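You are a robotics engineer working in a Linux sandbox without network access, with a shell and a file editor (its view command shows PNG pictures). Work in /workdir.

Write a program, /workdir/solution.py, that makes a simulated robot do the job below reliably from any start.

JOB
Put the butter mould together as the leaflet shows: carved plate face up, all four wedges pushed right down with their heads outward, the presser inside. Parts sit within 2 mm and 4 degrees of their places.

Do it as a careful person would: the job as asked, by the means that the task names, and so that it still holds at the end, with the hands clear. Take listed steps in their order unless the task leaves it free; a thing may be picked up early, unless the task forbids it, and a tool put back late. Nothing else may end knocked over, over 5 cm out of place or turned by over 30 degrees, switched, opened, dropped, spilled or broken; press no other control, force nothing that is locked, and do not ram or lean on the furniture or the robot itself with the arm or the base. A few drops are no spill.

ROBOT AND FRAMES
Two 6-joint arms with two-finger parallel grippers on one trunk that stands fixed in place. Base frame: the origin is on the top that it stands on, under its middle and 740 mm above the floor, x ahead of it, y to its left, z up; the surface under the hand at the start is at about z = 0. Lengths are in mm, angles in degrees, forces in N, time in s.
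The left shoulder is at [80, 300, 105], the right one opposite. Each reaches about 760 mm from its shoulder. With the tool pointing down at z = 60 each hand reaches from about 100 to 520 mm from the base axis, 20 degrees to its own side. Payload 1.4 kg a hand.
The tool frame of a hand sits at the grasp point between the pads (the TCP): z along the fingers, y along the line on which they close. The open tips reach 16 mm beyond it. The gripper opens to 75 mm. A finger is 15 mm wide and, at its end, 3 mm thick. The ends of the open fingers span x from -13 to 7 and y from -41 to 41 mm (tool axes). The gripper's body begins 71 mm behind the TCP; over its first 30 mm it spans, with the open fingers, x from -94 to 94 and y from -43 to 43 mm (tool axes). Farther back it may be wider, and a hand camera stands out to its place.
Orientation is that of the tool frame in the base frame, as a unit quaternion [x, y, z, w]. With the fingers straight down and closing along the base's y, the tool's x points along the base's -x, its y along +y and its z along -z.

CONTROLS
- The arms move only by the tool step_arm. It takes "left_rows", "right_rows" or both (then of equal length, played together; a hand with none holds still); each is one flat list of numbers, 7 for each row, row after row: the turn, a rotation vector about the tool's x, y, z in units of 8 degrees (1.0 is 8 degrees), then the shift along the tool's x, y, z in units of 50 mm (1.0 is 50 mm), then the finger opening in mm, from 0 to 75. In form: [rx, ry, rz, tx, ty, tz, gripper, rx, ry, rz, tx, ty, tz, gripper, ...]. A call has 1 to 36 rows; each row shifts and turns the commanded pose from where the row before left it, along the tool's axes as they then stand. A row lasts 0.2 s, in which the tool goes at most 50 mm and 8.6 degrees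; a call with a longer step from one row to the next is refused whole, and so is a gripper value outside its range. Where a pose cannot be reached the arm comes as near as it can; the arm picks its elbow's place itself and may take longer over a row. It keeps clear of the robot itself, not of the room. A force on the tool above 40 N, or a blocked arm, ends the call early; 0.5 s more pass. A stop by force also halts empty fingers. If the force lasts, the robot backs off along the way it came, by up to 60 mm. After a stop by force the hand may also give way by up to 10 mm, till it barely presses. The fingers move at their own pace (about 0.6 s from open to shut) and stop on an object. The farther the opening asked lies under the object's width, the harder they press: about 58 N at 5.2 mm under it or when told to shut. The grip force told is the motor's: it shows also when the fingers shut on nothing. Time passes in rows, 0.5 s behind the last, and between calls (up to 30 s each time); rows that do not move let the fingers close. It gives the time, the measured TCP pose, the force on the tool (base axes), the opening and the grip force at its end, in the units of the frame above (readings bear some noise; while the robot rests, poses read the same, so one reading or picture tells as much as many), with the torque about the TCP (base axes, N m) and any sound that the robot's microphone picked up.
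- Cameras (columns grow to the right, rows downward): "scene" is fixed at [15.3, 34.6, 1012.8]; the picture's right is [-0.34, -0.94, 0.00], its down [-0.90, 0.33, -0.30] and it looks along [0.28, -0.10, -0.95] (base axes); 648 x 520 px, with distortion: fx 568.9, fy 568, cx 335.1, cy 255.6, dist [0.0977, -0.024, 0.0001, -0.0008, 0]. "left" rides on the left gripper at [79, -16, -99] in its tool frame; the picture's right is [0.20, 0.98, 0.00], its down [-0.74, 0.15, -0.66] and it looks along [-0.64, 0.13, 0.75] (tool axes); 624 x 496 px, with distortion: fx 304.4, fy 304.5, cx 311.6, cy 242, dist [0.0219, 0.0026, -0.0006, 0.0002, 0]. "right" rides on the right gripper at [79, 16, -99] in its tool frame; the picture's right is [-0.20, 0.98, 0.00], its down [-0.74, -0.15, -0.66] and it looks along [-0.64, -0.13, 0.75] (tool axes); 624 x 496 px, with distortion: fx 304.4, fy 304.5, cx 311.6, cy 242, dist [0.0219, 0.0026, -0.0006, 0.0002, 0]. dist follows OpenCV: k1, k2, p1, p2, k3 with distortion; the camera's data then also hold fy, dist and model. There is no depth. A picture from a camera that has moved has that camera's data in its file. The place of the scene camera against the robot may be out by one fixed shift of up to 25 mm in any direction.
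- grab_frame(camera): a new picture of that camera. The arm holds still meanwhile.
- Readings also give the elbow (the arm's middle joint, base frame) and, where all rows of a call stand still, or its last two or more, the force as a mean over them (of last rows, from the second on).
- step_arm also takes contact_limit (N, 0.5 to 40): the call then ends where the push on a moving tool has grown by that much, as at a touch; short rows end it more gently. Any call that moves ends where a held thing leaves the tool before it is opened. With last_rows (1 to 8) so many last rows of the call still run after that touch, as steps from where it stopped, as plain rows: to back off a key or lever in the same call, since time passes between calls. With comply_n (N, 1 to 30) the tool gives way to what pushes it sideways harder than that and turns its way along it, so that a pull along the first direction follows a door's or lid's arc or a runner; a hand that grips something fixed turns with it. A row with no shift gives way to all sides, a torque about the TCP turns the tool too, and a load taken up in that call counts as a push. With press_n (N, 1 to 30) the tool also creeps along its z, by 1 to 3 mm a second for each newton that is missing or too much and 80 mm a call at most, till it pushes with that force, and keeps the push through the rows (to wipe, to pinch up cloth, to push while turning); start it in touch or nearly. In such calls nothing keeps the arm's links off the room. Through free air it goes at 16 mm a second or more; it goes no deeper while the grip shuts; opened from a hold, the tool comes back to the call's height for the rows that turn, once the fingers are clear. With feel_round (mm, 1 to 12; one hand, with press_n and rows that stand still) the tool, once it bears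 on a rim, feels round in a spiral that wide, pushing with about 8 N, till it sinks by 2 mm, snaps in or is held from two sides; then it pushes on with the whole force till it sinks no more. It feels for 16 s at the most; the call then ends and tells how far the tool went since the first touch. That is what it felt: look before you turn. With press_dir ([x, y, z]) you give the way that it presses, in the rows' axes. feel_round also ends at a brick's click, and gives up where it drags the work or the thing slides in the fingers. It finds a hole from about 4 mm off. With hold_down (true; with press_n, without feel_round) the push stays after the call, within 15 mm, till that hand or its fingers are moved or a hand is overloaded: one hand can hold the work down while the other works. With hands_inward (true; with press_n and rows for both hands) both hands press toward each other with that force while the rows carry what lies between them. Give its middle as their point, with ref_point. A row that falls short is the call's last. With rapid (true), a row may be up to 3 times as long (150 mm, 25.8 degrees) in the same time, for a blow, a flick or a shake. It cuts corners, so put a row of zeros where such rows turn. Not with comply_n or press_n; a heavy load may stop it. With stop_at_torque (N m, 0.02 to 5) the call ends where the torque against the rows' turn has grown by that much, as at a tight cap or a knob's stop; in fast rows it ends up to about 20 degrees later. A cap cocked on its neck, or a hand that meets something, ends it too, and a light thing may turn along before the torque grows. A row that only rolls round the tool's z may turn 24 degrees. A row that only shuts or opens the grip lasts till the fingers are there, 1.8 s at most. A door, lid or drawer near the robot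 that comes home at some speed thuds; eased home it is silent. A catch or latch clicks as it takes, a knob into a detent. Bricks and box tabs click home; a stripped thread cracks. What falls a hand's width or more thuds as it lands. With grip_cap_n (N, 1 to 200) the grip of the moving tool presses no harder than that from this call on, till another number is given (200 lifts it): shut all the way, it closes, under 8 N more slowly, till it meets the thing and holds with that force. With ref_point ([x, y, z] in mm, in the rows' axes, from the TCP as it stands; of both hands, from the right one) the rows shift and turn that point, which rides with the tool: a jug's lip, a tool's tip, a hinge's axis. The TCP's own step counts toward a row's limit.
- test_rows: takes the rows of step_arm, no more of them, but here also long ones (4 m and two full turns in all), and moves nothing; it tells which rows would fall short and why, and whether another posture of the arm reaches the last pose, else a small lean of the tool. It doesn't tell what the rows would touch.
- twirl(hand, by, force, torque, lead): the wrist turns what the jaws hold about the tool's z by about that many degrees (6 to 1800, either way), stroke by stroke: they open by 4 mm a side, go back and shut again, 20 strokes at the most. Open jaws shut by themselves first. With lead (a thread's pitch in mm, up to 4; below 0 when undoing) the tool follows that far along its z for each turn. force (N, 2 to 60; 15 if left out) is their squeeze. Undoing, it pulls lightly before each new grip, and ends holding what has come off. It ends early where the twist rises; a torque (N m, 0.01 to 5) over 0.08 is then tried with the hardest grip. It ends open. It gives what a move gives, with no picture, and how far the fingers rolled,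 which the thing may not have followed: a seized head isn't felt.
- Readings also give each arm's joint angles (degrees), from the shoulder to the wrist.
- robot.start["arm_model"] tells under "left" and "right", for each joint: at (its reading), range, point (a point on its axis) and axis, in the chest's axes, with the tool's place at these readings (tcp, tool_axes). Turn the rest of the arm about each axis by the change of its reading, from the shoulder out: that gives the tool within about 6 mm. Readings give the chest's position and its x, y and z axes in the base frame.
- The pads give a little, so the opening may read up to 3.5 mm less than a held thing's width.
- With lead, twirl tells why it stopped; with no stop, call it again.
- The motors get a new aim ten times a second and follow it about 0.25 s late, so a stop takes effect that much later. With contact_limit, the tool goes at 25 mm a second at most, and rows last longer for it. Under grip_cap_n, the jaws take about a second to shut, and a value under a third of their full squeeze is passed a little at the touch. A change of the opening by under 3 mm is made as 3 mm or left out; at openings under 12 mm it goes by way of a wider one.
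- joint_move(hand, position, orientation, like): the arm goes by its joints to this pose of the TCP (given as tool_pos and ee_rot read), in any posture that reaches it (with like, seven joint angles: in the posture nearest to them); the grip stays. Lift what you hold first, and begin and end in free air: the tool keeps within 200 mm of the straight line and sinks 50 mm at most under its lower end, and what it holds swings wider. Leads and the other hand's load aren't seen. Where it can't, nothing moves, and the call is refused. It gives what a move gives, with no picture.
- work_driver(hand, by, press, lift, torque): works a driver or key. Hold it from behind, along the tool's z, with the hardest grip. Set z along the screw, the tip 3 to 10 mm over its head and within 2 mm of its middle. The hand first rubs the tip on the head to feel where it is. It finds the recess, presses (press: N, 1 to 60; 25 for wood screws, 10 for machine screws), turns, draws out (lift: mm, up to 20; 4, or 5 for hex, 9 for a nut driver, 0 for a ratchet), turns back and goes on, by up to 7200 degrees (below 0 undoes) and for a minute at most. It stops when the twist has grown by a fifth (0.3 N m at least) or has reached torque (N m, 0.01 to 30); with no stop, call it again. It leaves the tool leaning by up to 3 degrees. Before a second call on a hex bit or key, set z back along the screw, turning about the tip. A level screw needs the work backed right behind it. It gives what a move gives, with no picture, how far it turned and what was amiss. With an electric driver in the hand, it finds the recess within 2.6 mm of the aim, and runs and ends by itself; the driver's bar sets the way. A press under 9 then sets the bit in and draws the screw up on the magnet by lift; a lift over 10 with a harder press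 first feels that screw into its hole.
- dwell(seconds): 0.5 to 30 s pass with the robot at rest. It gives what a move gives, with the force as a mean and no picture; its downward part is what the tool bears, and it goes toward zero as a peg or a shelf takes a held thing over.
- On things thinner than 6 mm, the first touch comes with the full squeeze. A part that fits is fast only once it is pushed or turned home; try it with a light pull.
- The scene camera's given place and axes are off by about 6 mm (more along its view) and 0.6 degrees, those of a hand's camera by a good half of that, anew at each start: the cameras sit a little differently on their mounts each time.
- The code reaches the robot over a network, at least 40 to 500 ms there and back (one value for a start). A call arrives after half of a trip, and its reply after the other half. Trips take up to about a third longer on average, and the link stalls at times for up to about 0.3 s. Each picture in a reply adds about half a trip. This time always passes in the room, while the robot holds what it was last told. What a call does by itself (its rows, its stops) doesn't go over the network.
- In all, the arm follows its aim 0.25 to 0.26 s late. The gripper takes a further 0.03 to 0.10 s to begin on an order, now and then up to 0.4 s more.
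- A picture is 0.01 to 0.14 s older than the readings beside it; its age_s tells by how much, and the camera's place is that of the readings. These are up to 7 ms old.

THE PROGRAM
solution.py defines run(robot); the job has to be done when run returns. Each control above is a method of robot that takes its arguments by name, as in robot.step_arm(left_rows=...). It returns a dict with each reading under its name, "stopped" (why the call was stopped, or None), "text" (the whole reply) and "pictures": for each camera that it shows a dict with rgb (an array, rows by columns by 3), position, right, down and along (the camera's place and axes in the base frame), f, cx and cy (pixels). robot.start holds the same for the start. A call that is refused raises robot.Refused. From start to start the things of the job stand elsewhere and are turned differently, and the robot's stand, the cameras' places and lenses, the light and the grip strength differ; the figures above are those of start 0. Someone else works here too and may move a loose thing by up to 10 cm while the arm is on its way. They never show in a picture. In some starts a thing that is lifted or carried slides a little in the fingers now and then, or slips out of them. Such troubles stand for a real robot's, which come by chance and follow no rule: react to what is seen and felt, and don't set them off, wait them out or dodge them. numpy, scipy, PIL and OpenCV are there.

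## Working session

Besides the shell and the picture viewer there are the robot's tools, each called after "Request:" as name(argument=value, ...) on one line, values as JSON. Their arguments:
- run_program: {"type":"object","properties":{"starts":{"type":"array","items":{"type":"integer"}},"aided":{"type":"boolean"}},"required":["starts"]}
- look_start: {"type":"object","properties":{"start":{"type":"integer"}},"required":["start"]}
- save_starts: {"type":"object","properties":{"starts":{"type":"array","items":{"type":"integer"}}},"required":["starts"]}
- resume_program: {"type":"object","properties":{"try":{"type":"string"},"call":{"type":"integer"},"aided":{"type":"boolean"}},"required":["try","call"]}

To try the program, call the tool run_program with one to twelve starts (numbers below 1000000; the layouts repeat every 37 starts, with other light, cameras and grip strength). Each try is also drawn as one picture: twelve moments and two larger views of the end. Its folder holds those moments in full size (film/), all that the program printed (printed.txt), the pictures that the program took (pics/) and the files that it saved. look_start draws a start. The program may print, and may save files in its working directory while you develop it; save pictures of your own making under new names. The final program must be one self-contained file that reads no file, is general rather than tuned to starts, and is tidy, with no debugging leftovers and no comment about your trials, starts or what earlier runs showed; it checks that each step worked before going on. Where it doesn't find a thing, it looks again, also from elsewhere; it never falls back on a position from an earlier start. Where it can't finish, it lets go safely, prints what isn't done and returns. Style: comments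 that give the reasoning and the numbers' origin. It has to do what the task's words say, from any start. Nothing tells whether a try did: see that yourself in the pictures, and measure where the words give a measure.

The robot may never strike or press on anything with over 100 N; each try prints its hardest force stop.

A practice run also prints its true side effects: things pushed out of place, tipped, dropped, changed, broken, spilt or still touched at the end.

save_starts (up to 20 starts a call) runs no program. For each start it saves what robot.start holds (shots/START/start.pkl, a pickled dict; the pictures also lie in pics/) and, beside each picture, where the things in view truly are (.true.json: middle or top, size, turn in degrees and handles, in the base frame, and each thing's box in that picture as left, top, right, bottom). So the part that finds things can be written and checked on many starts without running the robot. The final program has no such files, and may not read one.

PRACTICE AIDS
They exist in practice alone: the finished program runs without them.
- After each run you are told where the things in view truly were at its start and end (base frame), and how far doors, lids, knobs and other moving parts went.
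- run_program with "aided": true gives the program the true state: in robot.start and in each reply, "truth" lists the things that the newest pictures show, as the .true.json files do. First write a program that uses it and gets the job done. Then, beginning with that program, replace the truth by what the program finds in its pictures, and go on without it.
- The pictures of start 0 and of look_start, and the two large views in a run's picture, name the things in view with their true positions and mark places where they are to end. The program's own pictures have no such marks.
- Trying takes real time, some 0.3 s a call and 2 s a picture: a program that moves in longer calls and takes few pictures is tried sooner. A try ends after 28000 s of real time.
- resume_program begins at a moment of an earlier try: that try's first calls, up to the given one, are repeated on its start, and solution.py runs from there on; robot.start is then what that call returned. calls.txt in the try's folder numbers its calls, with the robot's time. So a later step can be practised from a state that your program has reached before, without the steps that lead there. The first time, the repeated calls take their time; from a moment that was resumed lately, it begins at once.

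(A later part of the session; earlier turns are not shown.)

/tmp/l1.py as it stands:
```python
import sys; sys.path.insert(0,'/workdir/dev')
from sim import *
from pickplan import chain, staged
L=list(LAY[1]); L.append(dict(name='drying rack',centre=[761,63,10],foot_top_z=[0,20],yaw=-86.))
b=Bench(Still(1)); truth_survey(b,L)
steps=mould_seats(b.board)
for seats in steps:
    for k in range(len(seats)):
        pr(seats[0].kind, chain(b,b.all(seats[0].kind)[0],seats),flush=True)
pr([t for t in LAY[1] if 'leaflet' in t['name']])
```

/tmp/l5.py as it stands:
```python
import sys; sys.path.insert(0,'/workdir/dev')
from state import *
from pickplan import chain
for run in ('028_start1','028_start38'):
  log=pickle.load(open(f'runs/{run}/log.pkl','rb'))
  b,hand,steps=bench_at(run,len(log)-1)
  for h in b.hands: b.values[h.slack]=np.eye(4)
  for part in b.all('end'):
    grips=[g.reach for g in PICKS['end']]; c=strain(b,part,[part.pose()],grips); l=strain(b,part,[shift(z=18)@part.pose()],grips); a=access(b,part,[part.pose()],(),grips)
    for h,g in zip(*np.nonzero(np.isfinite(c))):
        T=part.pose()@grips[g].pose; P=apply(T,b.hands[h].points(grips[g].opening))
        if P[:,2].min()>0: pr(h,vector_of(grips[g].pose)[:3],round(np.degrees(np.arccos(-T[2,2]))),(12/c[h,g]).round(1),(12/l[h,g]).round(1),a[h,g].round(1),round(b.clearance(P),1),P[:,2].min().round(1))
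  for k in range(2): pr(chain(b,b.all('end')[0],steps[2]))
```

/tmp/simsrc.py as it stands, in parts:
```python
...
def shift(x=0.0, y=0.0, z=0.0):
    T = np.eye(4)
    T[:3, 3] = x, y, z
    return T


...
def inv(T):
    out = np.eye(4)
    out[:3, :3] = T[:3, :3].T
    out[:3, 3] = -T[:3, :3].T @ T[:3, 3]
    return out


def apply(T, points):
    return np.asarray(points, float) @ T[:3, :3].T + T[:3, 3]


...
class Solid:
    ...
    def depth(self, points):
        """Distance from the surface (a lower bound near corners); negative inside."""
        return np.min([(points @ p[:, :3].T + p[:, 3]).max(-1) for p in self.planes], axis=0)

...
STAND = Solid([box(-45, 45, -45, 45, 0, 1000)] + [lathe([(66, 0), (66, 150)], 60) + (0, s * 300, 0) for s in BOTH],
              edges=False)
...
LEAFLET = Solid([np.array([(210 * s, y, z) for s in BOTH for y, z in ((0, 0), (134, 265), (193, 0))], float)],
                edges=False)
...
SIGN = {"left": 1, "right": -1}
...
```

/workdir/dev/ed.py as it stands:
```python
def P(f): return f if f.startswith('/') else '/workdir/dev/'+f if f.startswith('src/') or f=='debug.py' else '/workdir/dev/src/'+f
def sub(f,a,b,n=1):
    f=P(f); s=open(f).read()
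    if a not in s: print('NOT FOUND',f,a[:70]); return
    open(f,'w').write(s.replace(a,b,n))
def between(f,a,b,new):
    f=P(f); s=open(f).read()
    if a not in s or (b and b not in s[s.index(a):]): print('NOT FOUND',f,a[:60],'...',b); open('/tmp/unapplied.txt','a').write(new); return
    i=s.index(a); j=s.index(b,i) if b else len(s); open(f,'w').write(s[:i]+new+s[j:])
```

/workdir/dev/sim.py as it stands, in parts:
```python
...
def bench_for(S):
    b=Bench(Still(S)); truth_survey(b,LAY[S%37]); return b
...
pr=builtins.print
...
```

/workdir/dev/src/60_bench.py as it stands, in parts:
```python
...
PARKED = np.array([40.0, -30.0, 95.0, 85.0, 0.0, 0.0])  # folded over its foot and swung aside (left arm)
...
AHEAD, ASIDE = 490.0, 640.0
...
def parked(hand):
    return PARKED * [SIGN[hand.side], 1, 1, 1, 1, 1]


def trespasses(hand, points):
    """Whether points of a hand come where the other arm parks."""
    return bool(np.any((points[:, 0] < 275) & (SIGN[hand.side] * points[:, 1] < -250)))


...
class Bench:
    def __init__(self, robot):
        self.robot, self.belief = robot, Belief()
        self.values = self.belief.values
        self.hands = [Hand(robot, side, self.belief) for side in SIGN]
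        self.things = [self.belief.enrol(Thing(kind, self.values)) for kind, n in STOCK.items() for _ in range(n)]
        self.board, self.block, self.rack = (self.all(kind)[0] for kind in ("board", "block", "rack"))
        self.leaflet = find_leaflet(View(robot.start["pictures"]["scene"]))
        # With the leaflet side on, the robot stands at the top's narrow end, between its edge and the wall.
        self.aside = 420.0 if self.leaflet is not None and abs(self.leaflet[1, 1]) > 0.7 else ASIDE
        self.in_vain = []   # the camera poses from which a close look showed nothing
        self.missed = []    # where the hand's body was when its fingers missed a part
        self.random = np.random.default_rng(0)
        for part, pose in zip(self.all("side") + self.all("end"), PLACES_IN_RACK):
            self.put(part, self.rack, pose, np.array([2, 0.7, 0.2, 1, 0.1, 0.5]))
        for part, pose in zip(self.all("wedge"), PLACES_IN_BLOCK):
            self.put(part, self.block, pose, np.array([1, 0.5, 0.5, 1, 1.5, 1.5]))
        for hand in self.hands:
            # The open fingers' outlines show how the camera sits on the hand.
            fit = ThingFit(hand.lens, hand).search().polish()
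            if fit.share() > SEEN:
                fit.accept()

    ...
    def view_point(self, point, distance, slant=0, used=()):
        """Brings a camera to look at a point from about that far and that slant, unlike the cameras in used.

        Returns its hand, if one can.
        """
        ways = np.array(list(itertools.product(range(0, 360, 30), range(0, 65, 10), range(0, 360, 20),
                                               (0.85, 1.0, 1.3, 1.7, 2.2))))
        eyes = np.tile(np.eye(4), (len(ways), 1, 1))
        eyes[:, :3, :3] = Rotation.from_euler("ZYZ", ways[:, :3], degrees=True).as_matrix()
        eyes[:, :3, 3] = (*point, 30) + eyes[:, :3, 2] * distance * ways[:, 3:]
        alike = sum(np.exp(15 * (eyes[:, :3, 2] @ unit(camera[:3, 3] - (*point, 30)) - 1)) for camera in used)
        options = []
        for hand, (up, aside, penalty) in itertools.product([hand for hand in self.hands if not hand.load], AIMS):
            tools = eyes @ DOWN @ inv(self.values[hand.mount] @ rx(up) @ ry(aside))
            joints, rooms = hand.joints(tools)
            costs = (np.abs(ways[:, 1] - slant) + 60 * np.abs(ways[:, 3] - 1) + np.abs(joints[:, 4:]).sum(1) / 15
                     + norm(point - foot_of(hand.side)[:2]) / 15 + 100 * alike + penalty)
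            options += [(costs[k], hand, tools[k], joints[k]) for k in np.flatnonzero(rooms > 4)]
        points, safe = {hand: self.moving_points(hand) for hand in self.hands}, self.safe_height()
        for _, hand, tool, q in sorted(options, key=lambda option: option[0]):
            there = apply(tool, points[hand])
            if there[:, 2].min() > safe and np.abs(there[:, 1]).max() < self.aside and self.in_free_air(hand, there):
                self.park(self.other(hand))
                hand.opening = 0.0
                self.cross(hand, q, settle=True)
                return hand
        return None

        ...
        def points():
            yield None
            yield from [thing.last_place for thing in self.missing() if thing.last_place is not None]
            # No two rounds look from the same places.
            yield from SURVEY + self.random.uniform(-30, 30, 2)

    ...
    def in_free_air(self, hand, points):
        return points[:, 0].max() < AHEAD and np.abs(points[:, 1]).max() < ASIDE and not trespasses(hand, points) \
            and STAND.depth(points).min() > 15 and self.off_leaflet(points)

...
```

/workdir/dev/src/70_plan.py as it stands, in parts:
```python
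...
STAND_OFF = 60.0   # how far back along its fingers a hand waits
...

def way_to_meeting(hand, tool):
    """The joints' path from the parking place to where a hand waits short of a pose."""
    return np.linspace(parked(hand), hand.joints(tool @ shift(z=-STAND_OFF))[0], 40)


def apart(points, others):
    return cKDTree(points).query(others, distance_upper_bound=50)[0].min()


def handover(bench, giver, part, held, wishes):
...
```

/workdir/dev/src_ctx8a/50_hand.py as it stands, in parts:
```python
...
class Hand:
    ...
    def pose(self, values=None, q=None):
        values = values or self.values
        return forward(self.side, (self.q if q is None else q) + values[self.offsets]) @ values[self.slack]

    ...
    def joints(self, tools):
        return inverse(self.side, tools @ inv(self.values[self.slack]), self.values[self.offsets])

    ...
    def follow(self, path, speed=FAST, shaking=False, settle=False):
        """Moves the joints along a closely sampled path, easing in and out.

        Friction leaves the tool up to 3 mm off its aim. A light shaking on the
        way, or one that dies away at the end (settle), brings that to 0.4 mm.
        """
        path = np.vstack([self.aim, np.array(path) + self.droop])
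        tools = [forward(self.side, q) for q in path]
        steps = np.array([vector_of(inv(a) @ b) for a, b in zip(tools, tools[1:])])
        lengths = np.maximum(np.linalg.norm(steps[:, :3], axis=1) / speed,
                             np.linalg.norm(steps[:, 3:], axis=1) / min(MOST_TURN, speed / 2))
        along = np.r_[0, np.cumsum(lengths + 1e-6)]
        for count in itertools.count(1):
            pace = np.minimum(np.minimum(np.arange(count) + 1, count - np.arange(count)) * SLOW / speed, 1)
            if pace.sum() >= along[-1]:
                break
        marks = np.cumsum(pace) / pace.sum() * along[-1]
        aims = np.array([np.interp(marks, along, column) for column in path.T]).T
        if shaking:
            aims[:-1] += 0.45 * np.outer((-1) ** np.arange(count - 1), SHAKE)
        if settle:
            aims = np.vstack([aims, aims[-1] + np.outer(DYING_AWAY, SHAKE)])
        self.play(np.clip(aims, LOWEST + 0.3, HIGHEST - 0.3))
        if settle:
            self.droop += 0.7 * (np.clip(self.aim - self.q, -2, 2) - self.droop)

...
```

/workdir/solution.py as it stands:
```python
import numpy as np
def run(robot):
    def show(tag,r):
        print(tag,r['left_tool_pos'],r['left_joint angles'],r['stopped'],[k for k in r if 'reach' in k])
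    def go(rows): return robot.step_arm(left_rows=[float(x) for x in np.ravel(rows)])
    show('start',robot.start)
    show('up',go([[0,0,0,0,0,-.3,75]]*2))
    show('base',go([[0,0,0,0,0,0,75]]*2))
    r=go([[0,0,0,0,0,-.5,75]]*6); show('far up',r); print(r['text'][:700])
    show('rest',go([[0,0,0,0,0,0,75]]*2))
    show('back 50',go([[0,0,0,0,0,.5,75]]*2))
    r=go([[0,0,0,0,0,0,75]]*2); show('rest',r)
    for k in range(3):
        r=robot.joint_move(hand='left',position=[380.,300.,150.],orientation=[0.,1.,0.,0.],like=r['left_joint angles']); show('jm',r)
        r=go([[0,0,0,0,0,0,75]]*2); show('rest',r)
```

```bash
cd /workdir; cat > /tmp/e.py <<'EOF'
import sys; sys.path.insert(0,'/workdir/dev')
from ed import *
sub('60_bench.py',''' and np.abs(there[:, 1]).max() < self.aside and self.in_free_air(hand, there):''',''' and self.in_free_air(hand, there):''')
sub('60_bench.py','''np.abs(points[:, 1]).max() < ASIDE and not trespasses(hand, points) \\
            and STAND''','''np.abs(points[:, 1]).max() < self.aside \\
            and not trespasses(hand, points) and STAND''')
sub('60_bench.py','''between its edge and the wall.
        self.aside = 420.0''','''between its edge and the wall's shelves.
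        self.aside = 380.0''')
sub('50_hand.py','np.clip(self.aim - self.q, -2, 2)','np.clip(self.aim - self.q, -4.5, 4.5)')
between('70_plan.py','def way_to_meeting','def apart','''def way_to_meeting(hand, tool):
    """The joints' path from the parking place to where a hand waits short of a pose: 15 steps turn, 40 unfold."""
    goal = hand.joints(tool @ shift(z=-STAND_OFF))[0]
    turned = np.r_[min(parked(hand)[0], goal[0], key=lambda angle: angle * SIGN[hand.side]), PARKED[1:]]
    turned[0] = SIGN[hand.side] * max(SIGN[hand.side] * turned[0], 0)
    return np.vstack([np.linspace(parked(hand), turned, 15), np.linspace(turned, goal, 40)])


''')
sub('70_plan.py','''    goal = hand.joints(tool @ shift(z=-STAND_OFF))[0]
    turned = np.r_[min(parked(hand)[0], goal[0], key=lambda angle: angle * SIGN[hand.side]), PARKED[1:]]
    turned[0] = SIGN[hand.side] * max(SIGN[hand.side] * turned[0], 0)
    return np.vstack([np.linspace(parked(hand), turned, 15), np.linspace(turned, goal, 40)])
''','''    return np.linspace(PARKED * [0, 1, 1, 1, 1, 1], hand.joints(tool @ shift(z=-STAND_OFF))[0], 40)
''')
sub('70_plan.py','''from the parking place to where a hand waits short of a pose: 15 steps turn, 40 unfold."""''','''from the folded arm, turned straight ahead, to where a hand waits short of a pose."""''')
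EOF
python3 /tmp/e.py; grep -n "way_to_meeting" dev/src/*; sed -n '/def follow/,/def line/p' dev/src/50_hand.py | head -20; python3 - <<'EOF'
import sys; sys.path.insert(0,'/workdir/dev')
from sim import *
b=bench_for(1); h=b.hands[1]
for a in (-40,-20,0,5,10,20):
    q=np.r_[a,PARKED[1:]]; P=apply(h.pose(q=q),h.points(75)); pr(a,P.min(0).round(),P.max(0).round(),LEAFLET.depth(apply(inv(b.leaflet),P)).min().round())
EOF
```

```text
dev/src/70_plan.py:299:def way_to_meeting(hand, tool):
dev/src/70_plan.py:324:        path = way_to_meeting(hand, pose @ grip.pose)[::3]
dev/src/80_job.py:81:        taker.follow(way_to_meeting(taker, part.pose() @ plan.grip.pose), FAST / 2, settle=True)
dev/src/80_job.py:94:        leaving.follow(way_to_meeting(leaving, tool)[::-1], FAST / 2)
    def follow(self, path, speed=FAST, shaking=False, settle=False):
        """Moves the joints along a closely sampled path, easing in and out.

        Friction leaves the tool up to 3 mm off its aim. A light shaking on the
        way, or one that dies away at the end (settle), brings that to 0.4 mm.
        """
        path = np.vstack([self.aim, np.array(path) + self.droop])
        tools = [forward(self.side, q) for q in path]
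        steps = np.array([vector_of(inv(a) @ b) for a, b in zip(tools, tools[1:])])
        lengths = np.maximum(np.linalg.norm(steps[:, :3], axis=1) / speed,
                             np.linalg.norm(steps[:, 3:], axis=1) / min(MOST_TURN, speed / 2))
        along = np.r_[0, np.cumsum(lengths + 1e-6)]
        for count in itertools.count(1):
            pace = np.minimum(np.minimum(np.arange(count) + 1, count - np.arange(count)) * SLOW / speed, 1)
            if pace.sum() >= along[-1]:
                break
        marks = np.cumsum(pace) / pace.sum() * along[-1]
        aims = np.array([np.interp(marks, along, column) for column in path.T]).T
        if shaking:
            aims[:-1] += 0.45 * np.outer((-1) ** np.arange(count - 1), SHAKE)
-40 [  64. -475.  244.] [ 256. -277.  475.] 152.0
-20 [  66. -423.  244.] [ 279. -268.  475.] 110.0
0 [  68. -362.  244.] [ 277. -238.  475.] 111.0
5 [  65. -350.  244.] [ 280. -222.  475.] 108.0
10 [  61. -338.  244.] [ 281. -207.  475.] 121.0
20 [  55. -314.  244.] [ 279. -177.  475.] 122.0
```

```bash
cd /workdir; (python3 dev/pickplan.py any 5 24 > /tmp/p5.txt 2>&1 &) ; sed -i 's/^L=list(LAY\[1\]); L.append.*/L=LAY[1]/' /tmp/l1.py; python3 /tmp/l1.py | head -5; python3 /tmp/l5.py | grep PICK; sleep 100; cat /tmp/p5.txt | cut -c1-170
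```

```text
plate SEAT l w56 lean10 c2 1s
side PICK l w15 lean65 c7 21s | HO>r w15 c3 leans 56/59 1s | SEAT r w15 lean25 c1 0s
side PICK l w15 lean65 c30 7s | HO>r w15 c6 leans 69/67 0s | SEAT r w15 lean40 c2 0s
end PICK l w14 lean67 c9 4s | HO>r w14 c3 leans 57/56 1s | SEAT r w14 lean19 c1 0s
end PICK r w14 lean67 c8 2s | HO>l w14 c2 leans 58/49 1s | SEAT l w14 lean10 c1 0s
PICK l w14 lean67 c10 3s | HO>r w14 c3 leans 57/56 1s | SEAT r w14 lean19 c1 0s
PICK r w14 lean66 c13 3s | HO>l w14 c2 leans 58/51 1s | SEAT l w14 lean14 c1 0s
PICK l w14 lean66 c10 2s | HO>r w14 c3 leans 57/56 0s | SEAT r w14 lean19 c1 0s
PICK r w14 lean67 c13 2s | HO>l w14 c2 leans 58/51 1s | SEAT l w14 lean14 c1 0s
25 wedge [ 398. -139.] PICK r w10 lean24 c11 4s | HO>l w7 c5 leans 36/44 1s | SEAT l w7 lean19 c1 0s
31 side [205. 475.] PICK l w70 lean4 c8 7s | HO>r w15 c3 leans 67/45 1s | SEAT r w15 lean19 c0 0s
26 side [236. 417.] PICK l w70 lean14 c6 9s | HO>r w15 c1 leans 66/67 1s | SEAT r w15 lean4 c1 0s
32 wedge [ 496. -196.] PICK r w10 lean4 c6 6s | HO>l w7 c3 leans 66/81 3s | SEAT l w7 lean10 c2 0s
21 side [415. 382.] PICK l w70 lean14 c6 8s | HO>r w15 c1 leans 66/67 1s | SEAT r w15 lean4 c1 0s
0 end [257.  44.] PICK l w56 lean25 c3 9s | HO>r w14 c1 leans 73/70 0s | SEAT r w14 lean4 c1 0s
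36 end [371. 480.] PICK l w56 lean25 c4 4s | HO>r w14 c2 leans 66/65 0s | SEAT r w14 lean10 c1 0s
9 end [293. 538.] PICK l w15 lean4 c7 5s | HO>r w14 c2 leans 70/95 1s | SEAT r w14 lean10 c1 0s
20 side [ 65. 554.] PICK l w70 lean14 c8 4s | HO>r w15 c3 leans 67/70 0s | SEAT r w15 lean19 c2 0s
27 wedge [ 440. -363.] PICK r w10 lean4 c4 3s | HO>l w7 c2 leans 67/77 1s | SEAT l w7 lean14 c1 0s
22 side [255. 356.] PICK l w24 lean4 c8 7s | HO>r w15 c1 leans 91/69 1s | SEAT r w15 lean0 c1 0s
29 end [494. 155.] PICK l w15 lean24 c10 5s | HO>r w14 c4 leans 28/43 1s | SEAT r w14 lean4 c1 0s
19 side [299. 441.] PICK l w70 lean25 c5 4s | HO>r w15 c1 leans 73/70 1s | SEAT r w15 lean4 c1 0s
11 wedge [387.  22.] PICK r w10 lean24 c9 11s | HO>l w7 c5 leans 36/44 1s | SEAT l w7 lean19 c1 0s
18 wedge [ 386. -248.] PICK r w10 lean4 c5 3s | HO>l w7 c3 leans 62/72 1s | SEAT l w7 lean4 c2 0s
4 end [415. 397.] PICK l w56 lean14 c4 5s | HO>r w14 c1 leans 62/67 1s | SEAT r w14 lean4 c1 0sTraceback (most recent call last):
  File "/tmp/l1.py", line 9, in <module>
    pr(seats[0].kind, chain(b,b.all(seats[0].kind)[0],seats),flush=True)
    ~~^^^^^^^^^^^^^^^^^^^^^^^^^^^^^^^^^^^^^^^^^^^^^^^^^^^^^^^^^^^^^^^^^^
BrokenPipeError: [Errno 32] Broken pipe
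Exception ignored on flushing sys.stdout:
BrokenPipeError: [Errno 32] Broken pipe
```

```bash
cd /workdir && ls dev dev/src && wc -l dev/src/*.py && awk 'length>120 {print FILENAME": "FNR}' dev/src/*.py
```

```text
dev:
ba.pkl
ba_parts.py
base.py
bias.py
build.py
crop.py
debug.py
drop.py
drop2.py
dry.py
ed.py
explib.py
feas.py
feas2.py
fin.py
fingerpar.py
hunt_lib.py
later
layouts.pkl
lk.py
mont.py
mv.py
params.py
pexp.py
pickplan.py
show_ba.py
sim.py
slides.py
solution_fallback.py
src
src_ctx2
src_ctx5
src_ctx7a
src_ctx8a
state.py
tr.py
x1.py
x2.py

dev/src:
10_geometry.py
15_shapes.py
20_kinematics.py
30_vision.py
35_woodmap.py
37_space.py
40_world.py
50_hand.py
60_bench.py
70_plan.py
80_job.py
   172 dev/src/10_geometry.py
   113 dev/src/15_shapes.py
    53 dev/src/20_kinematics.py
   235 dev/src/30_vision.py
   101 dev/src/35_woodmap.py
   119 dev/src/37_space.py
   115 dev/src/40_world.py
   178 dev/src/50_hand.py
   460 dev/src/60_bench.py
   412 dev/src/70_plan.py
   406 dev/src/80_job.py
  2364 total
```

```bash
cd /workdir && cat dev/build.py && cat dev/debug.py
```

```text
import glob,sys
s=''.join(open(f).read()+'\n' for f in sorted(glob.glob('/workdir/dev/src/*.py'))).rstrip('\n')+'\n'
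while '\n\n\n\n' in s: s=s.replace('\n\n\n\n','\n\n\n')
for f in sys.argv[1:]: s+=open('/workdir/dev/'+f+'.py').read()
compile(s,'solution.py','exec')
open('/workdir/solution.py','w').write(s)

# ===== development only =====
import pickle, sys, time, traceback
import warnings; warnings.simplefilter('ignore')
np.set_printoptions(suppress=True, precision=2, linewidth=170)
DBG = dict(n=0, fits=[], log=[], t0=time.time())
def overlay_all(view, fits, z=1.5, gamma=.75):
    im = (255*(np.clip(view.rgb[:,:,::-1],0,255)/255.)**gamma).astype(np.uint8)
    im = cv2.resize(im,None,fx=z,fy=z,interpolation=cv2.INTER_CUBIC)
    for fit in fits:
        e = Edges(view, fit.items, fit._poses, 3)
        if not len(e.pixels): continue
        o,w = edge_peaks(*e.strength(view,3),3); m = (w*np.exp(-.5*(o/.7)**2)).max(1)
        for (u,v),mm,b in zip((e.pixels+.5)*z-.5,m,e.bare):
            cv2.circle(im,(int(u*8),int(v*8)),5,((0,255,0) if b else (255,255,0)) if mm>.15 else (0,0,255),-1,cv2.LINE_AA,3)
    return np.ascontiguousarray(im[::-1,::-1])
_polish = Fit.polish
def polish(self,*a,**k):
    _polish(self,*a,**k); self._poses = self.poses[0]; DBG['fits'].append(self); return self
Fit.polish = polish
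_accept = ThingFit.accept
def accept(self):
    self._ok = True; _accept(self)
ThingFit.accept = accept
_picture = Hand.picture
def picture(self):
    DBG['view'] = _picture(self); return DBG['view']
Hand.picture = picture
def describe(f): return ('' if hasattr(f,'_ok') else 'REJ ')+' '.join('%s %d/%.2f'%(t.kind[:3],c,s/c) for t,i,c,s in zip(f.things,f.items,f.count,f.found) if i.fitted and c)
def record(self, hand, tag, t0):
    n = DBG['n']; DBG['n'] += 1
    print('  %s %d %s call %d (%.1fs) %s'%(tag,n,hand.side[0],DBG.get('calls',0),time.process_time()-t0,' | '.join(describe(f) for f in DBG['fits'][-9:])))
    fits = [f for f in DBG['fits'] if hasattr(f,'_ok')]
    done = {t for f in fits for t,i in zip(f.things,f.items) if i.fitted}
    for f in DBG['fits'][::-1]:
        ts = {t for t,i in zip(f.things,f.items) if i.fitted}
        if not ts & done and (tag=='look' or not fits): fits.append(f); done |= ts
    cv2.imwrite('look%03d.jpg'%n, overlay_all(DBG['view'], fits), [1,80])
    V = self.belief.values
    DBG['log'].append(dict(n=n, side=hand.side, call=DBG.get('calls',0), pic=DBG.get('pic'), q=hand.q.copy(), gap=hand.gap, camera=hand.camera(), mount=V[hand.mount], offsets=V[hand.offsets],
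        things=[(t.kind, t.pose(), t.held) for t in self.things if t.known], truth=DBG.get('truth')))
    DBG['fits'] = []
_look = Bench.look
def look(self, hand, *a, **k):
    DBG['fits'] = []; t0 = time.process_time()
    seen = _look(self, hand, *a, **k); DBG['hand'] = hand
    record(self, hand, 'look', t0); return seen
Bench.look = look
_identify = Bench.identify
def identify(self, *a):
    t0 = time.process_time(); _identify(self, *a); record(self, DBG['hand'], 'IDENT', t0)
Bench.identify = identify
_likely = Bench.likely_places
def likely(self, *a):
    t0 = time.process_time(); p = _likely(self, *a)
    print('   places (%.1fs)'%(time.process_time()-t0), ' '.join('%s %.2f (%d,%d,%d)'%(t.kind[:3],s,*T[:2,3],yaw_of(T)) for s,t,T in p[:8])); return p
Bench.likely_places = likely
_carved = looks_carved
def looks_carved(view, pose):
    points = apply(pose, grid(-42, 42, -22, 22, 11, 11, 2)); size = int(16 * view.focal[0] / norm(pose[:3, 3])) | 1; light = view.rgb.sum(-1)
    darker = light / (cv2.morphologyEx(light, cv2.MORPH_CLOSE, np.ones((size, size))) + 1)
    print('   carved %.2f'%np.mean(sample(darker, view.project(points)[None]) < 0.82)); return _carved(view, pose)
_forget = Thing.forget
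def forget(thing): print('FORGET', now(), thing.kind, thing.pose()[:3,3]); _forget(thing)
Thing.forget = forget
class Spy:
    def __init__(s, robot): s.r = robot; s.start = robot.start; s.Refused = robot.Refused
    def __getattr__(s, name):
        f = getattr(s.r, name)
        def call(**k):
            r = f(**k); DBG['calls'] = DBG.get('calls',0)+1
            if name == 'grab_frame': DBG['pic'] = {a:b for a,b in r['pictures'][k['camera']].items() if a!='rgb'}
            else: DBG['reply'] = r
            if r.get('truth'): DBG['truth'] = r['truth']
            if r.get('stopped'): print('   STOPPED', DBG['calls'], r['stopped'])
            for key in r:
                if 'sound' in key or 'hear' in key: print('   SOUND', DBG['calls'], key, r[key])
            return r
        return call
def truth_pose(t):
    n=t['name'];c=t['centre'];T=shift(c[0],c[1],t['foot_top_z'][0])@rz(t['yaw'])
    k={'mould board':'board','carved plate':'plate','mould side':'side','arched mould end':'end','wedge':'wedge','butter presser':'presser','wedge block':'block','drying rack':'rack','butter mould leaflet':'leaflet'}[n]
    if k=='end': T=T@rz(90)
    if k=='wedge': T=T@shift(-10)
    return k,T
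def force(hand): return np.array(DBG['reply'][hand.side+'_wrist_force'])
def truth_survey(bench, truth):
    P = dict(truth_pose(t) for t in truth)
    for k in ('board','plate','presser','block','rack'): bench.put(bench.all(k)[0], None, P[k], flat(2,1))
def traced(name, before=None, after=None):
    f = globals()[name]
    def g(*a, **k):
        if before: before(*a, **k)
        r = f(*a, **k)
        if after: after(r, *a, **k)
        return r
    globals()[name] = g
def now(): return 'c%d t%.0f'%(DBG.get('calls',0), DBG.get('reply',{}).get('t',0))
def tell_plan(p, bench, *a):
    if isinstance(p, Handover): return print('HANDOVER', now(), p.part.kind, 'to', p.hand.side, 'width', p.grip.width, vector_of(p.grip.pose), 'at', vector_of(p.pose), 'cost %.1f'%p.cost)
    if not p.seat: return print('PICK', now(), p.part.kind, p.hand.side, 'width', p.grip.width, vector_of(p.grip.pose), 'lean %.0f'%np.degrees(np.arccos(-(p.part.pose()@p.grip.pose)[2,2])), 'from', p.part.pose()[:3,3], 'cost %.1f'%p.cost)
    print('PLAN', now(), p.part.kind, p.hand.side, 'lean %.0f'%np.degrees(np.arccos(-p.grip.pose[2,2])), 'tipped' if p.grip.reach is not p.grip else '', 'width', p.grip.width, 'from', p.part.pose()[:3,3], 'to', 'board' if p.seat.holder else 'table', p.pose[:3,3], 'cost %.1f'%p.cost)
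_lay = Bench.lay
def lay(self, part, T):
    _lay(self, part, T); print('LAID', now(), part.kind, part.parent and part.parent.kind, apply(part.pose(), part.solid.middle).round(), 'tilt %.0f'%np.degrees(np.arccos(np.clip(part.pose()[2,2],-1,1))))
Bench.lay = lay
_sort = Bench.sort_out
def sort_out(self, shots, point):
    t0 = time.process_time(); DBG['stereo'] = []; _sort(self, shots, point); DBG['fits'] = []
    print('  HUNT', now(), point, len(shots), '(%.0fs)'%(time.process_time()-t0), ' '.join(DBG['stereo'][:24]))
Bench.sort_out = sort_out
_stereo = StereoFit.__init__
def stereo(self, shots, solid, *a):
    _stereo(self, shots, solid, *a); DBG.setdefault('stereo',[]).append('%s %d/%.2f'%([k for k in SHAPES if SHAPES[k] is solid][0][:3], self.count[0], self.share))
StereoFit.__init__ = stereo
traced('next_plan', after=tell_plan)
traced('clearing', after=lambda r,b,p: print('CLEARING', r and r.part.kind))
traced('close_on', after=lambda r,b,h,p,g: print('  grasped gap %.1f'%h.gap, 'err', vector_of(p.values[p]@g.pose)))
traced('hand_over', after=lambda r,b,p: print('  handed', now(), 'err', vector_of(p.part.values[p.part]@p.grip.pose)))
traced('take', after=lambda r,b,p: print('  lifted', now(), 'err', vector_of(p.part.values[p.part]@p.grip.pose)))
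traced('bring', after=lambda r,b,p: print('  brought', now(), p.miss()-np.r_[p.seat.gate,0,0,0], 'inhand', vector_of(p.part.values[p.part]@p.grip.pose)))
traced('rub', before=lambda p,s,r: print('rub', p.part.kind, r, 'z %.1f'%p.miss()[2]), after=lambda _,p,s,r: print('  circled', p.miss(), force(p.hand)))
for _n in ('lower_in','slide_on','set_down'): traced(_n, after=lambda r,b,p: print('  down', now(), p.miss(), force(p.hand)))
traced('size_up', after=lambda r,b,h,t,tool: print('  sized up', now(), b.sight(h,b.way_up(h,tool)[-1],t)))
traced('recover', before=lambda b,p: print('SETBACK', now(), sys.exc_info()[1]))
_inspect = Job.inspect
def inspect(self):
    _inspect(self); p = self.bench.all('presser')[0]
    if p.seat: print('INSPECTED', now(), self.bench.values[p][:3,3])
Job.inspect = inspect
traced('push_home', before=lambda b,w,f: print('PLAN push', f, now()))
_follow = Hand.follow
DBG['moves'] = []
def follow(self, path, speed=FAST, shaking=False, settle=False):
    q0, d0 = self.q.copy(), self.droop.copy()
    _follow(self, path, speed, shaking, settle)
    DBG['moves'].append(dict(side=self.side, call=DBG['calls'], q0=q0, want=np.array(path[-1]), droop=d0, aim=self.aim.copy(), q=self.q.copy(), settle=settle, shaking=shaking, speed=speed, load=self.load and self.load.kind, who=sys._getframe(1).f_code.co_name+' '+sys._getframe(2).f_code.co_name, force=force(self)))
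Hand.follow = follow
_miss = Plan.miss
def miss(self):
    m = _miss(self); who = sys._getframe(1).f_code.co_name
    if (who != 'done' or sys._getframe(2).f_code.co_name == 'release') and who in ('done','push_home','slide_on','lower_in','push','steer') and LINES[-1] != '    %s %s'%(who, m): print('    %s %s'%(who, m))
    return m
Plan.miss = miss
_run = run
_print = print
LINES = []
def print(*a): LINES.append(' '.join(str(x) for x in a))
def run(robot):
    try: _run(Spy(robot))
    except Exception as e: print(' ', traceback.format_exc()); print('CRASH', repr(e))
    finally:
        print('END', now(), 'real %.0f'%(time.time()-DBG['t0']))
        pickle.dump(DBG['log'], open('log.pkl','wb')); pickle.dump(DBG['moves'], open('moves.pkl','wb')); open('debug.txt','w').write('\n'.join(LINES)+'\n')
        _print(' / '.join(l.strip()[:60] for l in LINES if l[:1] != ' ' and not l.startswith('PLAN'))[-140:])
```

```bash
cd /workdir && python3 dev/build.py debug && timeout 500 python3 dev/dry.py 0 | tail -30
```

```text
INSPECTED c208 t307 [ 0.  0. 27.] / END c209 t310 real 12
t 309.599999999991
```

Request:
run_program(starts=[38,1074,2,3,17,29], aided=true)

```text
start 38: the program ran to its end; ended at 979 s after 466 calls; force stops 0; side effects: none; picture: runs/031_start38/film.png
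truly, at the start (base frame, mm): mould board middle [455.0, 48.0, 12.0], turned 84.0 degrees; carved plate middle [212.0, -32.0, 6.0], turned -171.0 degrees; mould side middle [755.0, 141.0, 43.0], turned -176.0 degrees; arched mould end middle [763.0, 37.0, 46.0], turned -86.0 degrees; wedge middle [284.0, -160.0, 43.0], turned -156.0 degrees; wedge middle [250.0, -175.0, 43.0], turned -156.0 degrees; mould side middle [759.0, 89.0, 43.0], turned -176.0 degrees; arched mould end middle [767.0, -15.0, 46.0], turned -86.0 degrees; wedge middle [215.0, -190.0, 43.0], turned -156.0 degrees; wedge middle [180.0, -206.0, 43.0], turned -156.0 degrees; butter presser middle [212.0, 174.0, 42.0], turned -120.0 degrees; butter mould leaflet middle [575.0, -252.0, 133.0], turned -167.0 degrees; wedge block middle [235.0, -181.0, 15.0], turned -156.0 degrees
truly, at the end (base frame, mm): mould board middle [455.0, 48.0, 12.0], turned 84.0 degrees; mould side middle [418.0, 51.0, 46.0], turned 84.0 degrees; arched mould end middle [447.0, -30.0, 54.0], turned 85.0 degrees; wedge middle [409.0, -43.0, 57.0], turned -96.0 degrees; wedge middle [482.0, -51.0, 57.0], turned -96.0 degrees; mould side middle [491.0, 44.0, 46.0], turned 84.0 degrees; arched mould end middle [463.0, 125.0, 54.0], turned 84.0 degrees; wedge middle [428.0, 146.0, 57.0], turned 85.0 degrees; wedge middle [501.0, 138.0, 57.0], turned 84.0 degrees; butter presser middle [454.0, 48.0, 69.0], turned -96.0 degrees; wedge block middle [237.0, -181.0, 15.0], turned -156.0 degrees
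64.47   0. / HANDOVER c186 t421 end to left width 14 [   5.     -0.     6 / INSPECTED c465 t972 [ 0.23 -0.44 27.12] / END c466 t978 real 988

start 1074: the program ran to its end; ended at 1162 s after 566 calls; force stops 0; side effects: none; picture: runs/031_start1074/film.png
truly, at the start (base frame, mm): mould board middle [455.0, 48.0, 12.0], turned 84.0 degrees; carved plate middle [212.0, -32.0, 6.0], turned -171.0 degrees; mould side middle [755.0, 141.0, 43.0], turned -176.0 degrees; arched mould end middle [763.0, 37.0, 46.0], turned -86.0 degrees; wedge middle [284.0, -160.0, 43.0], turned -156.0 degrees; wedge middle [250.0, -175.0, 43.0], turned -156.0 degrees; mould side middle [759.0, 89.0, 43.0], turned -176.0 degrees; arched mould end middle [767.0, -15.0, 46.0], turned -86.0 degrees; wedge middle [215.0, -190.0, 43.0], turned -156.0 degrees; wedge middle [180.0, -206.0, 43.0], turned -156.0 degrees; butter presser middle [212.0, 174.0, 42.0], turned -120.0 degrees; butter mould leaflet middle [575.0, -252.0, 133.0], turned -167.0 degrees; wedge block middle [235.0, -181.0, 15.0], turned -156.0 degrees; drying rack middle [761.0, 63.0, 10.0], turned -86.0 degrees
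truly, at the end (base frame, mm): mould board middle [455.0, 48.0, 12.0], turned 84.0 degrees; mould side middle [419.0, 52.0, 46.0], turned 84.0 degrees; arched mould end middle [447.0, -29.0, 54.0], turned -96.0 degrees; wedge middle [410.0, -43.0, 57.0], turned -96.0 degrees; wedge middle [482.0, -50.0, 57.0], turned -96.0 degrees; mould side middle [492.0, 44.0, 46.0], turned 84.0 degrees; arched mould end middle [463.0, 125.0, 54.0], turned 84.0 degrees; wedge middle [428.0, 146.0, 57.0], turned 85.0 degrees; wedge middle [501.0, 138.0, 57.0], turned 84.0 degrees; butter presser middle [456.0, 48.0, 69.0], turned -96.0 degrees; wedge block middle [235.0, -181.0, 15.0], turned -156.0 degrees
47   0. / HANDOVER c256 t578 end to left width 14 [   5.     -0.     6 / INSPECTED c565 t1155 [-0.08  0.9  27.15] / END c566 t1162 real 1162

start 2: the program ran to its end; ended at 779 s after 374 calls; force stops 0; side effects: none; picture: runs/031_start2/film.png
truly, at the start (base frame, mm): mould board middle [294.0, 173.0, 12.0], turned 78.0 degrees; carved plate middle [320.0, -100.0, 6.0], turned -93.0 degrees; mould side middle [171.0, 472.0, 43.0], turned -99.0 degrees; arched mould end middle [274.0, 456.0, 46.0], turned -9.0 degrees; wedge middle [433.0, -57.0, 43.0], turned -82.0 degrees; wedge middle [438.0, -95.0, 43.0], turned -82.0 degrees; mould side middle [223.0, 464.0, 43.0], turned -99.0 degrees; arched mould end middle [325.0, 448.0, 46.0], turned -9.0 degrees; wedge middle [443.0, -132.0, 43.0], turned -82.0 degrees; wedge middle [448.0, -170.0, 43.0], turned -82.0 degrees; butter presser middle [255.0, -327.0, 42.0], turned -121.0 degrees; drying rack middle [248.0, 460.0, 10.0], turned -9.0 degrees; wedge block middle [440.0, -110.0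, 15.0], turned -82.0 degrees
truly, at the end (base frame, mm): mould board middle [294.0, 173.0, 12.0], turned 78.0 degrees; mould side middle [258.0, 181.0, 46.0], turned 78.0 degrees; arched mould end middle [310.0, 250.0, 54.0], turned -102.0 degrees; wedge middle [278.0, 274.0, 57.0], turned 78.0 degrees; wedge middle [349.0, 259.0, 57.0], turned 78.0 degrees; mould side middle [330.0, 166.0, 46.0], turned -102.0 degrees; arched mould end middle [278.0, 98.0, 54.0], turned -102.0 degrees; wedge middle [239.0, 88.0, 57.0], turned -102.0 degrees; wedge middle [311.0, 73.0, 57.0], turned -102.0 degrees; butter presser middle [295.0, 173.0, 69.0], turned -102.0 degrees; drying rack middle [248.0, 460.0, 10.0], turned -9.0 degrees; wedge block middle [441.0, -110.0, 15.0], turned -82.0 degrees
INSPECTED c373 t772 [ 0.1   0.62 27.1 ] / END c374 t779 real 779

start 3: the program ran to its end; ended at 1038 s after 478 calls; force stops 0; side effects: none; picture: runs/031_start3/film.png
truly, at the start (base frame, mm): mould board middle [302.0, 185.0, 12.0], turned 29.0 degrees; carved plate middle [238.0, -60.0, 6.0], turned 55.0 degrees; mould side middle [204.0, 462.0, 43.0], turned -79.0 degrees; arched mould end middle [306.0, 482.0, 46.0], turned 11.0 degrees; wedge middle [554.0, -71.0, 43.0], turned -108.0 degrees; wedge middle [542.0, -107.0, 43.0], turned -108.0 degrees; mould side middle [255.0, 472.0, 43.0], turned -79.0 degrees; arched mould end middle [357.0, 492.0, 46.0], turned 11.0 degrees; wedge middle [530.0, -143.0, 43.0], turned -108.0 degrees; wedge middle [519.0, -179.0, 43.0], turned -108.0 degrees; butter presser middle [393.0, -288.0, 42.0], turned 93.0 degrees; drying rack middle [280.0, 477.0, 10.0], turned 11.0 degrees; wedge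 block middle [537.0, -122.0, 15.0], turned -108.0 degrees
truly, at the end (base frame, mm): mould board middle [302.0, 185.0, 12.0], turned 29.0 degrees; mould side middle [284.0, 217.0, 46.0], turned -151.0 degrees; arched mould end middle [370.0, 222.0, 54.0], turned -151.0 degrees; wedge middle [368.0, 263.0, 57.0], turned 29.0 degrees; wedge middle [403.0, 198.0, 57.0], turned 29.0 degrees; mould side middle [319.0, 153.0, 46.0], turned -151.0 degrees; arched mould end middle [233.0, 147.0, 54.0], turned -151.0 degrees; wedge middle [201.0, 172.0, 57.0], turned -151.0 degrees; wedge middle [236.0, 107.0, 57.0], turned -151.0 degrees; butter presser middle [302.0, 186.0, 69.0], turned -151.0 degrees; drying rack middle [280.0, 477.0, 10.0], turned 11.0 degrees
d out of the fingers / LAID c142 t344 end rack [353. 490.  46.] tilt 0 / INSPECTED c477 t1030 [-0.97 -0.81 27.2 ] / END c478 t1038 real 1037

start 17: the program ran to its end; ended at 788 s after 412 calls; force stops 0; side effects: none; picture: runs/031_start17/film.png
truly, at the start (base frame, mm): mould board middle [305.0, 200.0, 12.0], turned -27.0 degrees; carved plate middle [299.0, -36.0, 6.0], turned -89.0 degrees; mould side middle [332.0, 448.0, 43.0], turned -58.0 degrees; arched mould end middle [420.0, 503.0, 46.0], turned 32.0 degrees; wedge middle [422.0, -88.0, 43.0], turned -64.0 degrees; wedge middle [439.0, -122.0, 43.0], turned -64.0 degrees; mould side middle [376.0, 475.0, 43.0], turned -58.0 degrees; arched mould end middle [464.0, 530.0, 46.0], turned 32.0 degrees; wedge middle [455.0, -156.0, 43.0], turned -64.0 degrees; wedge middle [471.0, -190.0, 43.0], turned -64.0 degrees; butter presser middle [304.0, -333.0, 42.0], turned 115.0 degrees; wedge block middle [445.0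, -136.0, 15.0], turned -64.0 degrees; drying rack middle [398.0, 489.0, 10.0], turned 32.0 degrees; butter mould leaflet middle [634.0, 75.0, 133.0], turned -86.0 degrees
truly, at the end (base frame, mm): mould board middle [305.0, 200.0, 12.0], turned -26.0 degrees; mould side middle [289.0, 167.0, 46.0], turned 153.0 degrees; arched mould end middle [235.0, 235.0, 54.0], turned -27.0 degrees; wedge middle [373.0, 125.0, 57.0], turned -27.0 degrees; wedge middle [407.0, 190.0, 57.0], turned -27.0 degrees; mould side middle [322.0, 233.0, 46.0], turned 153.0 degrees; arched mould end middle [375.0, 166.0, 54.0], turned -27.0 degrees; wedge middle [204.0, 210.0, 57.0], turned 153.0 degrees; wedge middle [237.0, 276.0, 57.0], turned 153.0 degrees; butter presser middle [305.0, 200.0, 69.0], turned 153.0 degrees; drying rack middle [398.0, 489.0, 10.0], turned 32.0 degrees; wedge block middle [446.0, -132.0, 15.0], turned -64.0 degrees
FORGET c12 t43 plate [291.25 -32.7    0.  ] / INSPECTED c411 t784 [ 0.07  0.35 27.01] / END c412 t788 real 838

start 29: the program ran to its end; ended at 715 s after 396 calls; force stops 0; side effects: none; picture: runs/031_start29/film.png
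truly, at the start (base frame, mm): mould board middle [267.0, -24.0, 12.0], turned 30.0 degrees; carved plate middle [339.0, -234.0, 6.0], turned -101.0 degrees; mould side middle [350.0, 365.0, 43.0], turned -121.0 degrees; arched mould end middle [439.0, 311.0, 46.0], turned -31.0 degrees; wedge middle [487.0, -150.0, 43.0], turned -99.0 degrees; wedge middle [481.0, -187.0, 43.0], turned -99.0 degrees; mould side middle [394.0, 338.0, 43.0], turned -121.0 degrees; arched mould end middle [483.0, 284.0, 46.0], turned -31.0 degrees; wedge middle [475.0, -225.0, 43.0], turned -99.0 degrees; wedge middle [469.0, -262.0, 43.0], turned -99.0 degrees; butter presser middle [433.0, -429.0, 42.0], turned 142.0 degrees; drying rack middle [417.0, 325.0, 10.0], turned -31.0 degrees; wedge block middle [479.0, -203.0, 15.0], turned -99.0 degrees; butter mould leaflet middle [655.0, 3.0, 133.0], turned -94.0 degrees
truly, at the end (base frame, mm): mould board middle [267.0, -24.0, 12.0], turned 30.0 degrees; mould side middle [284.0, -55.0, 46.0], turned -150.0 degrees; arched mould end middle [334.0, 15.0, 54.0], turned -150.0 degrees; wedge middle [331.0, 56.0, 57.0], turned 30.0 degrees; wedge middle [202.0, -103.0, 57.0], turned -150.0 degrees; mould side middle [249.0, 8.0, 46.0], turned -150.0 degrees; arched mould end middle [199.0, -62.0, 54.0], turned -151.0 degrees; wedge middle [166.0, -38.0, 57.0], turned -151.0 degrees; wedge middle [367.0, -8.0, 57.0], turned 29.0 degrees; butter presser middle [267.0, -23.0, 69.0], turned -150.0 degrees; drying rack middle [417.0, 325.0, 10.0], turned -31.0 degrees; wedge block middle [477.0, -204.0, 15.0], turned -100.0 degrees
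rub wedge 4 z 37.7 / rub wedge 7 z 37.7 / INSPECTED c395 t709 [-0.87 -0.02 27.02] / END c396 t715 real 786
```

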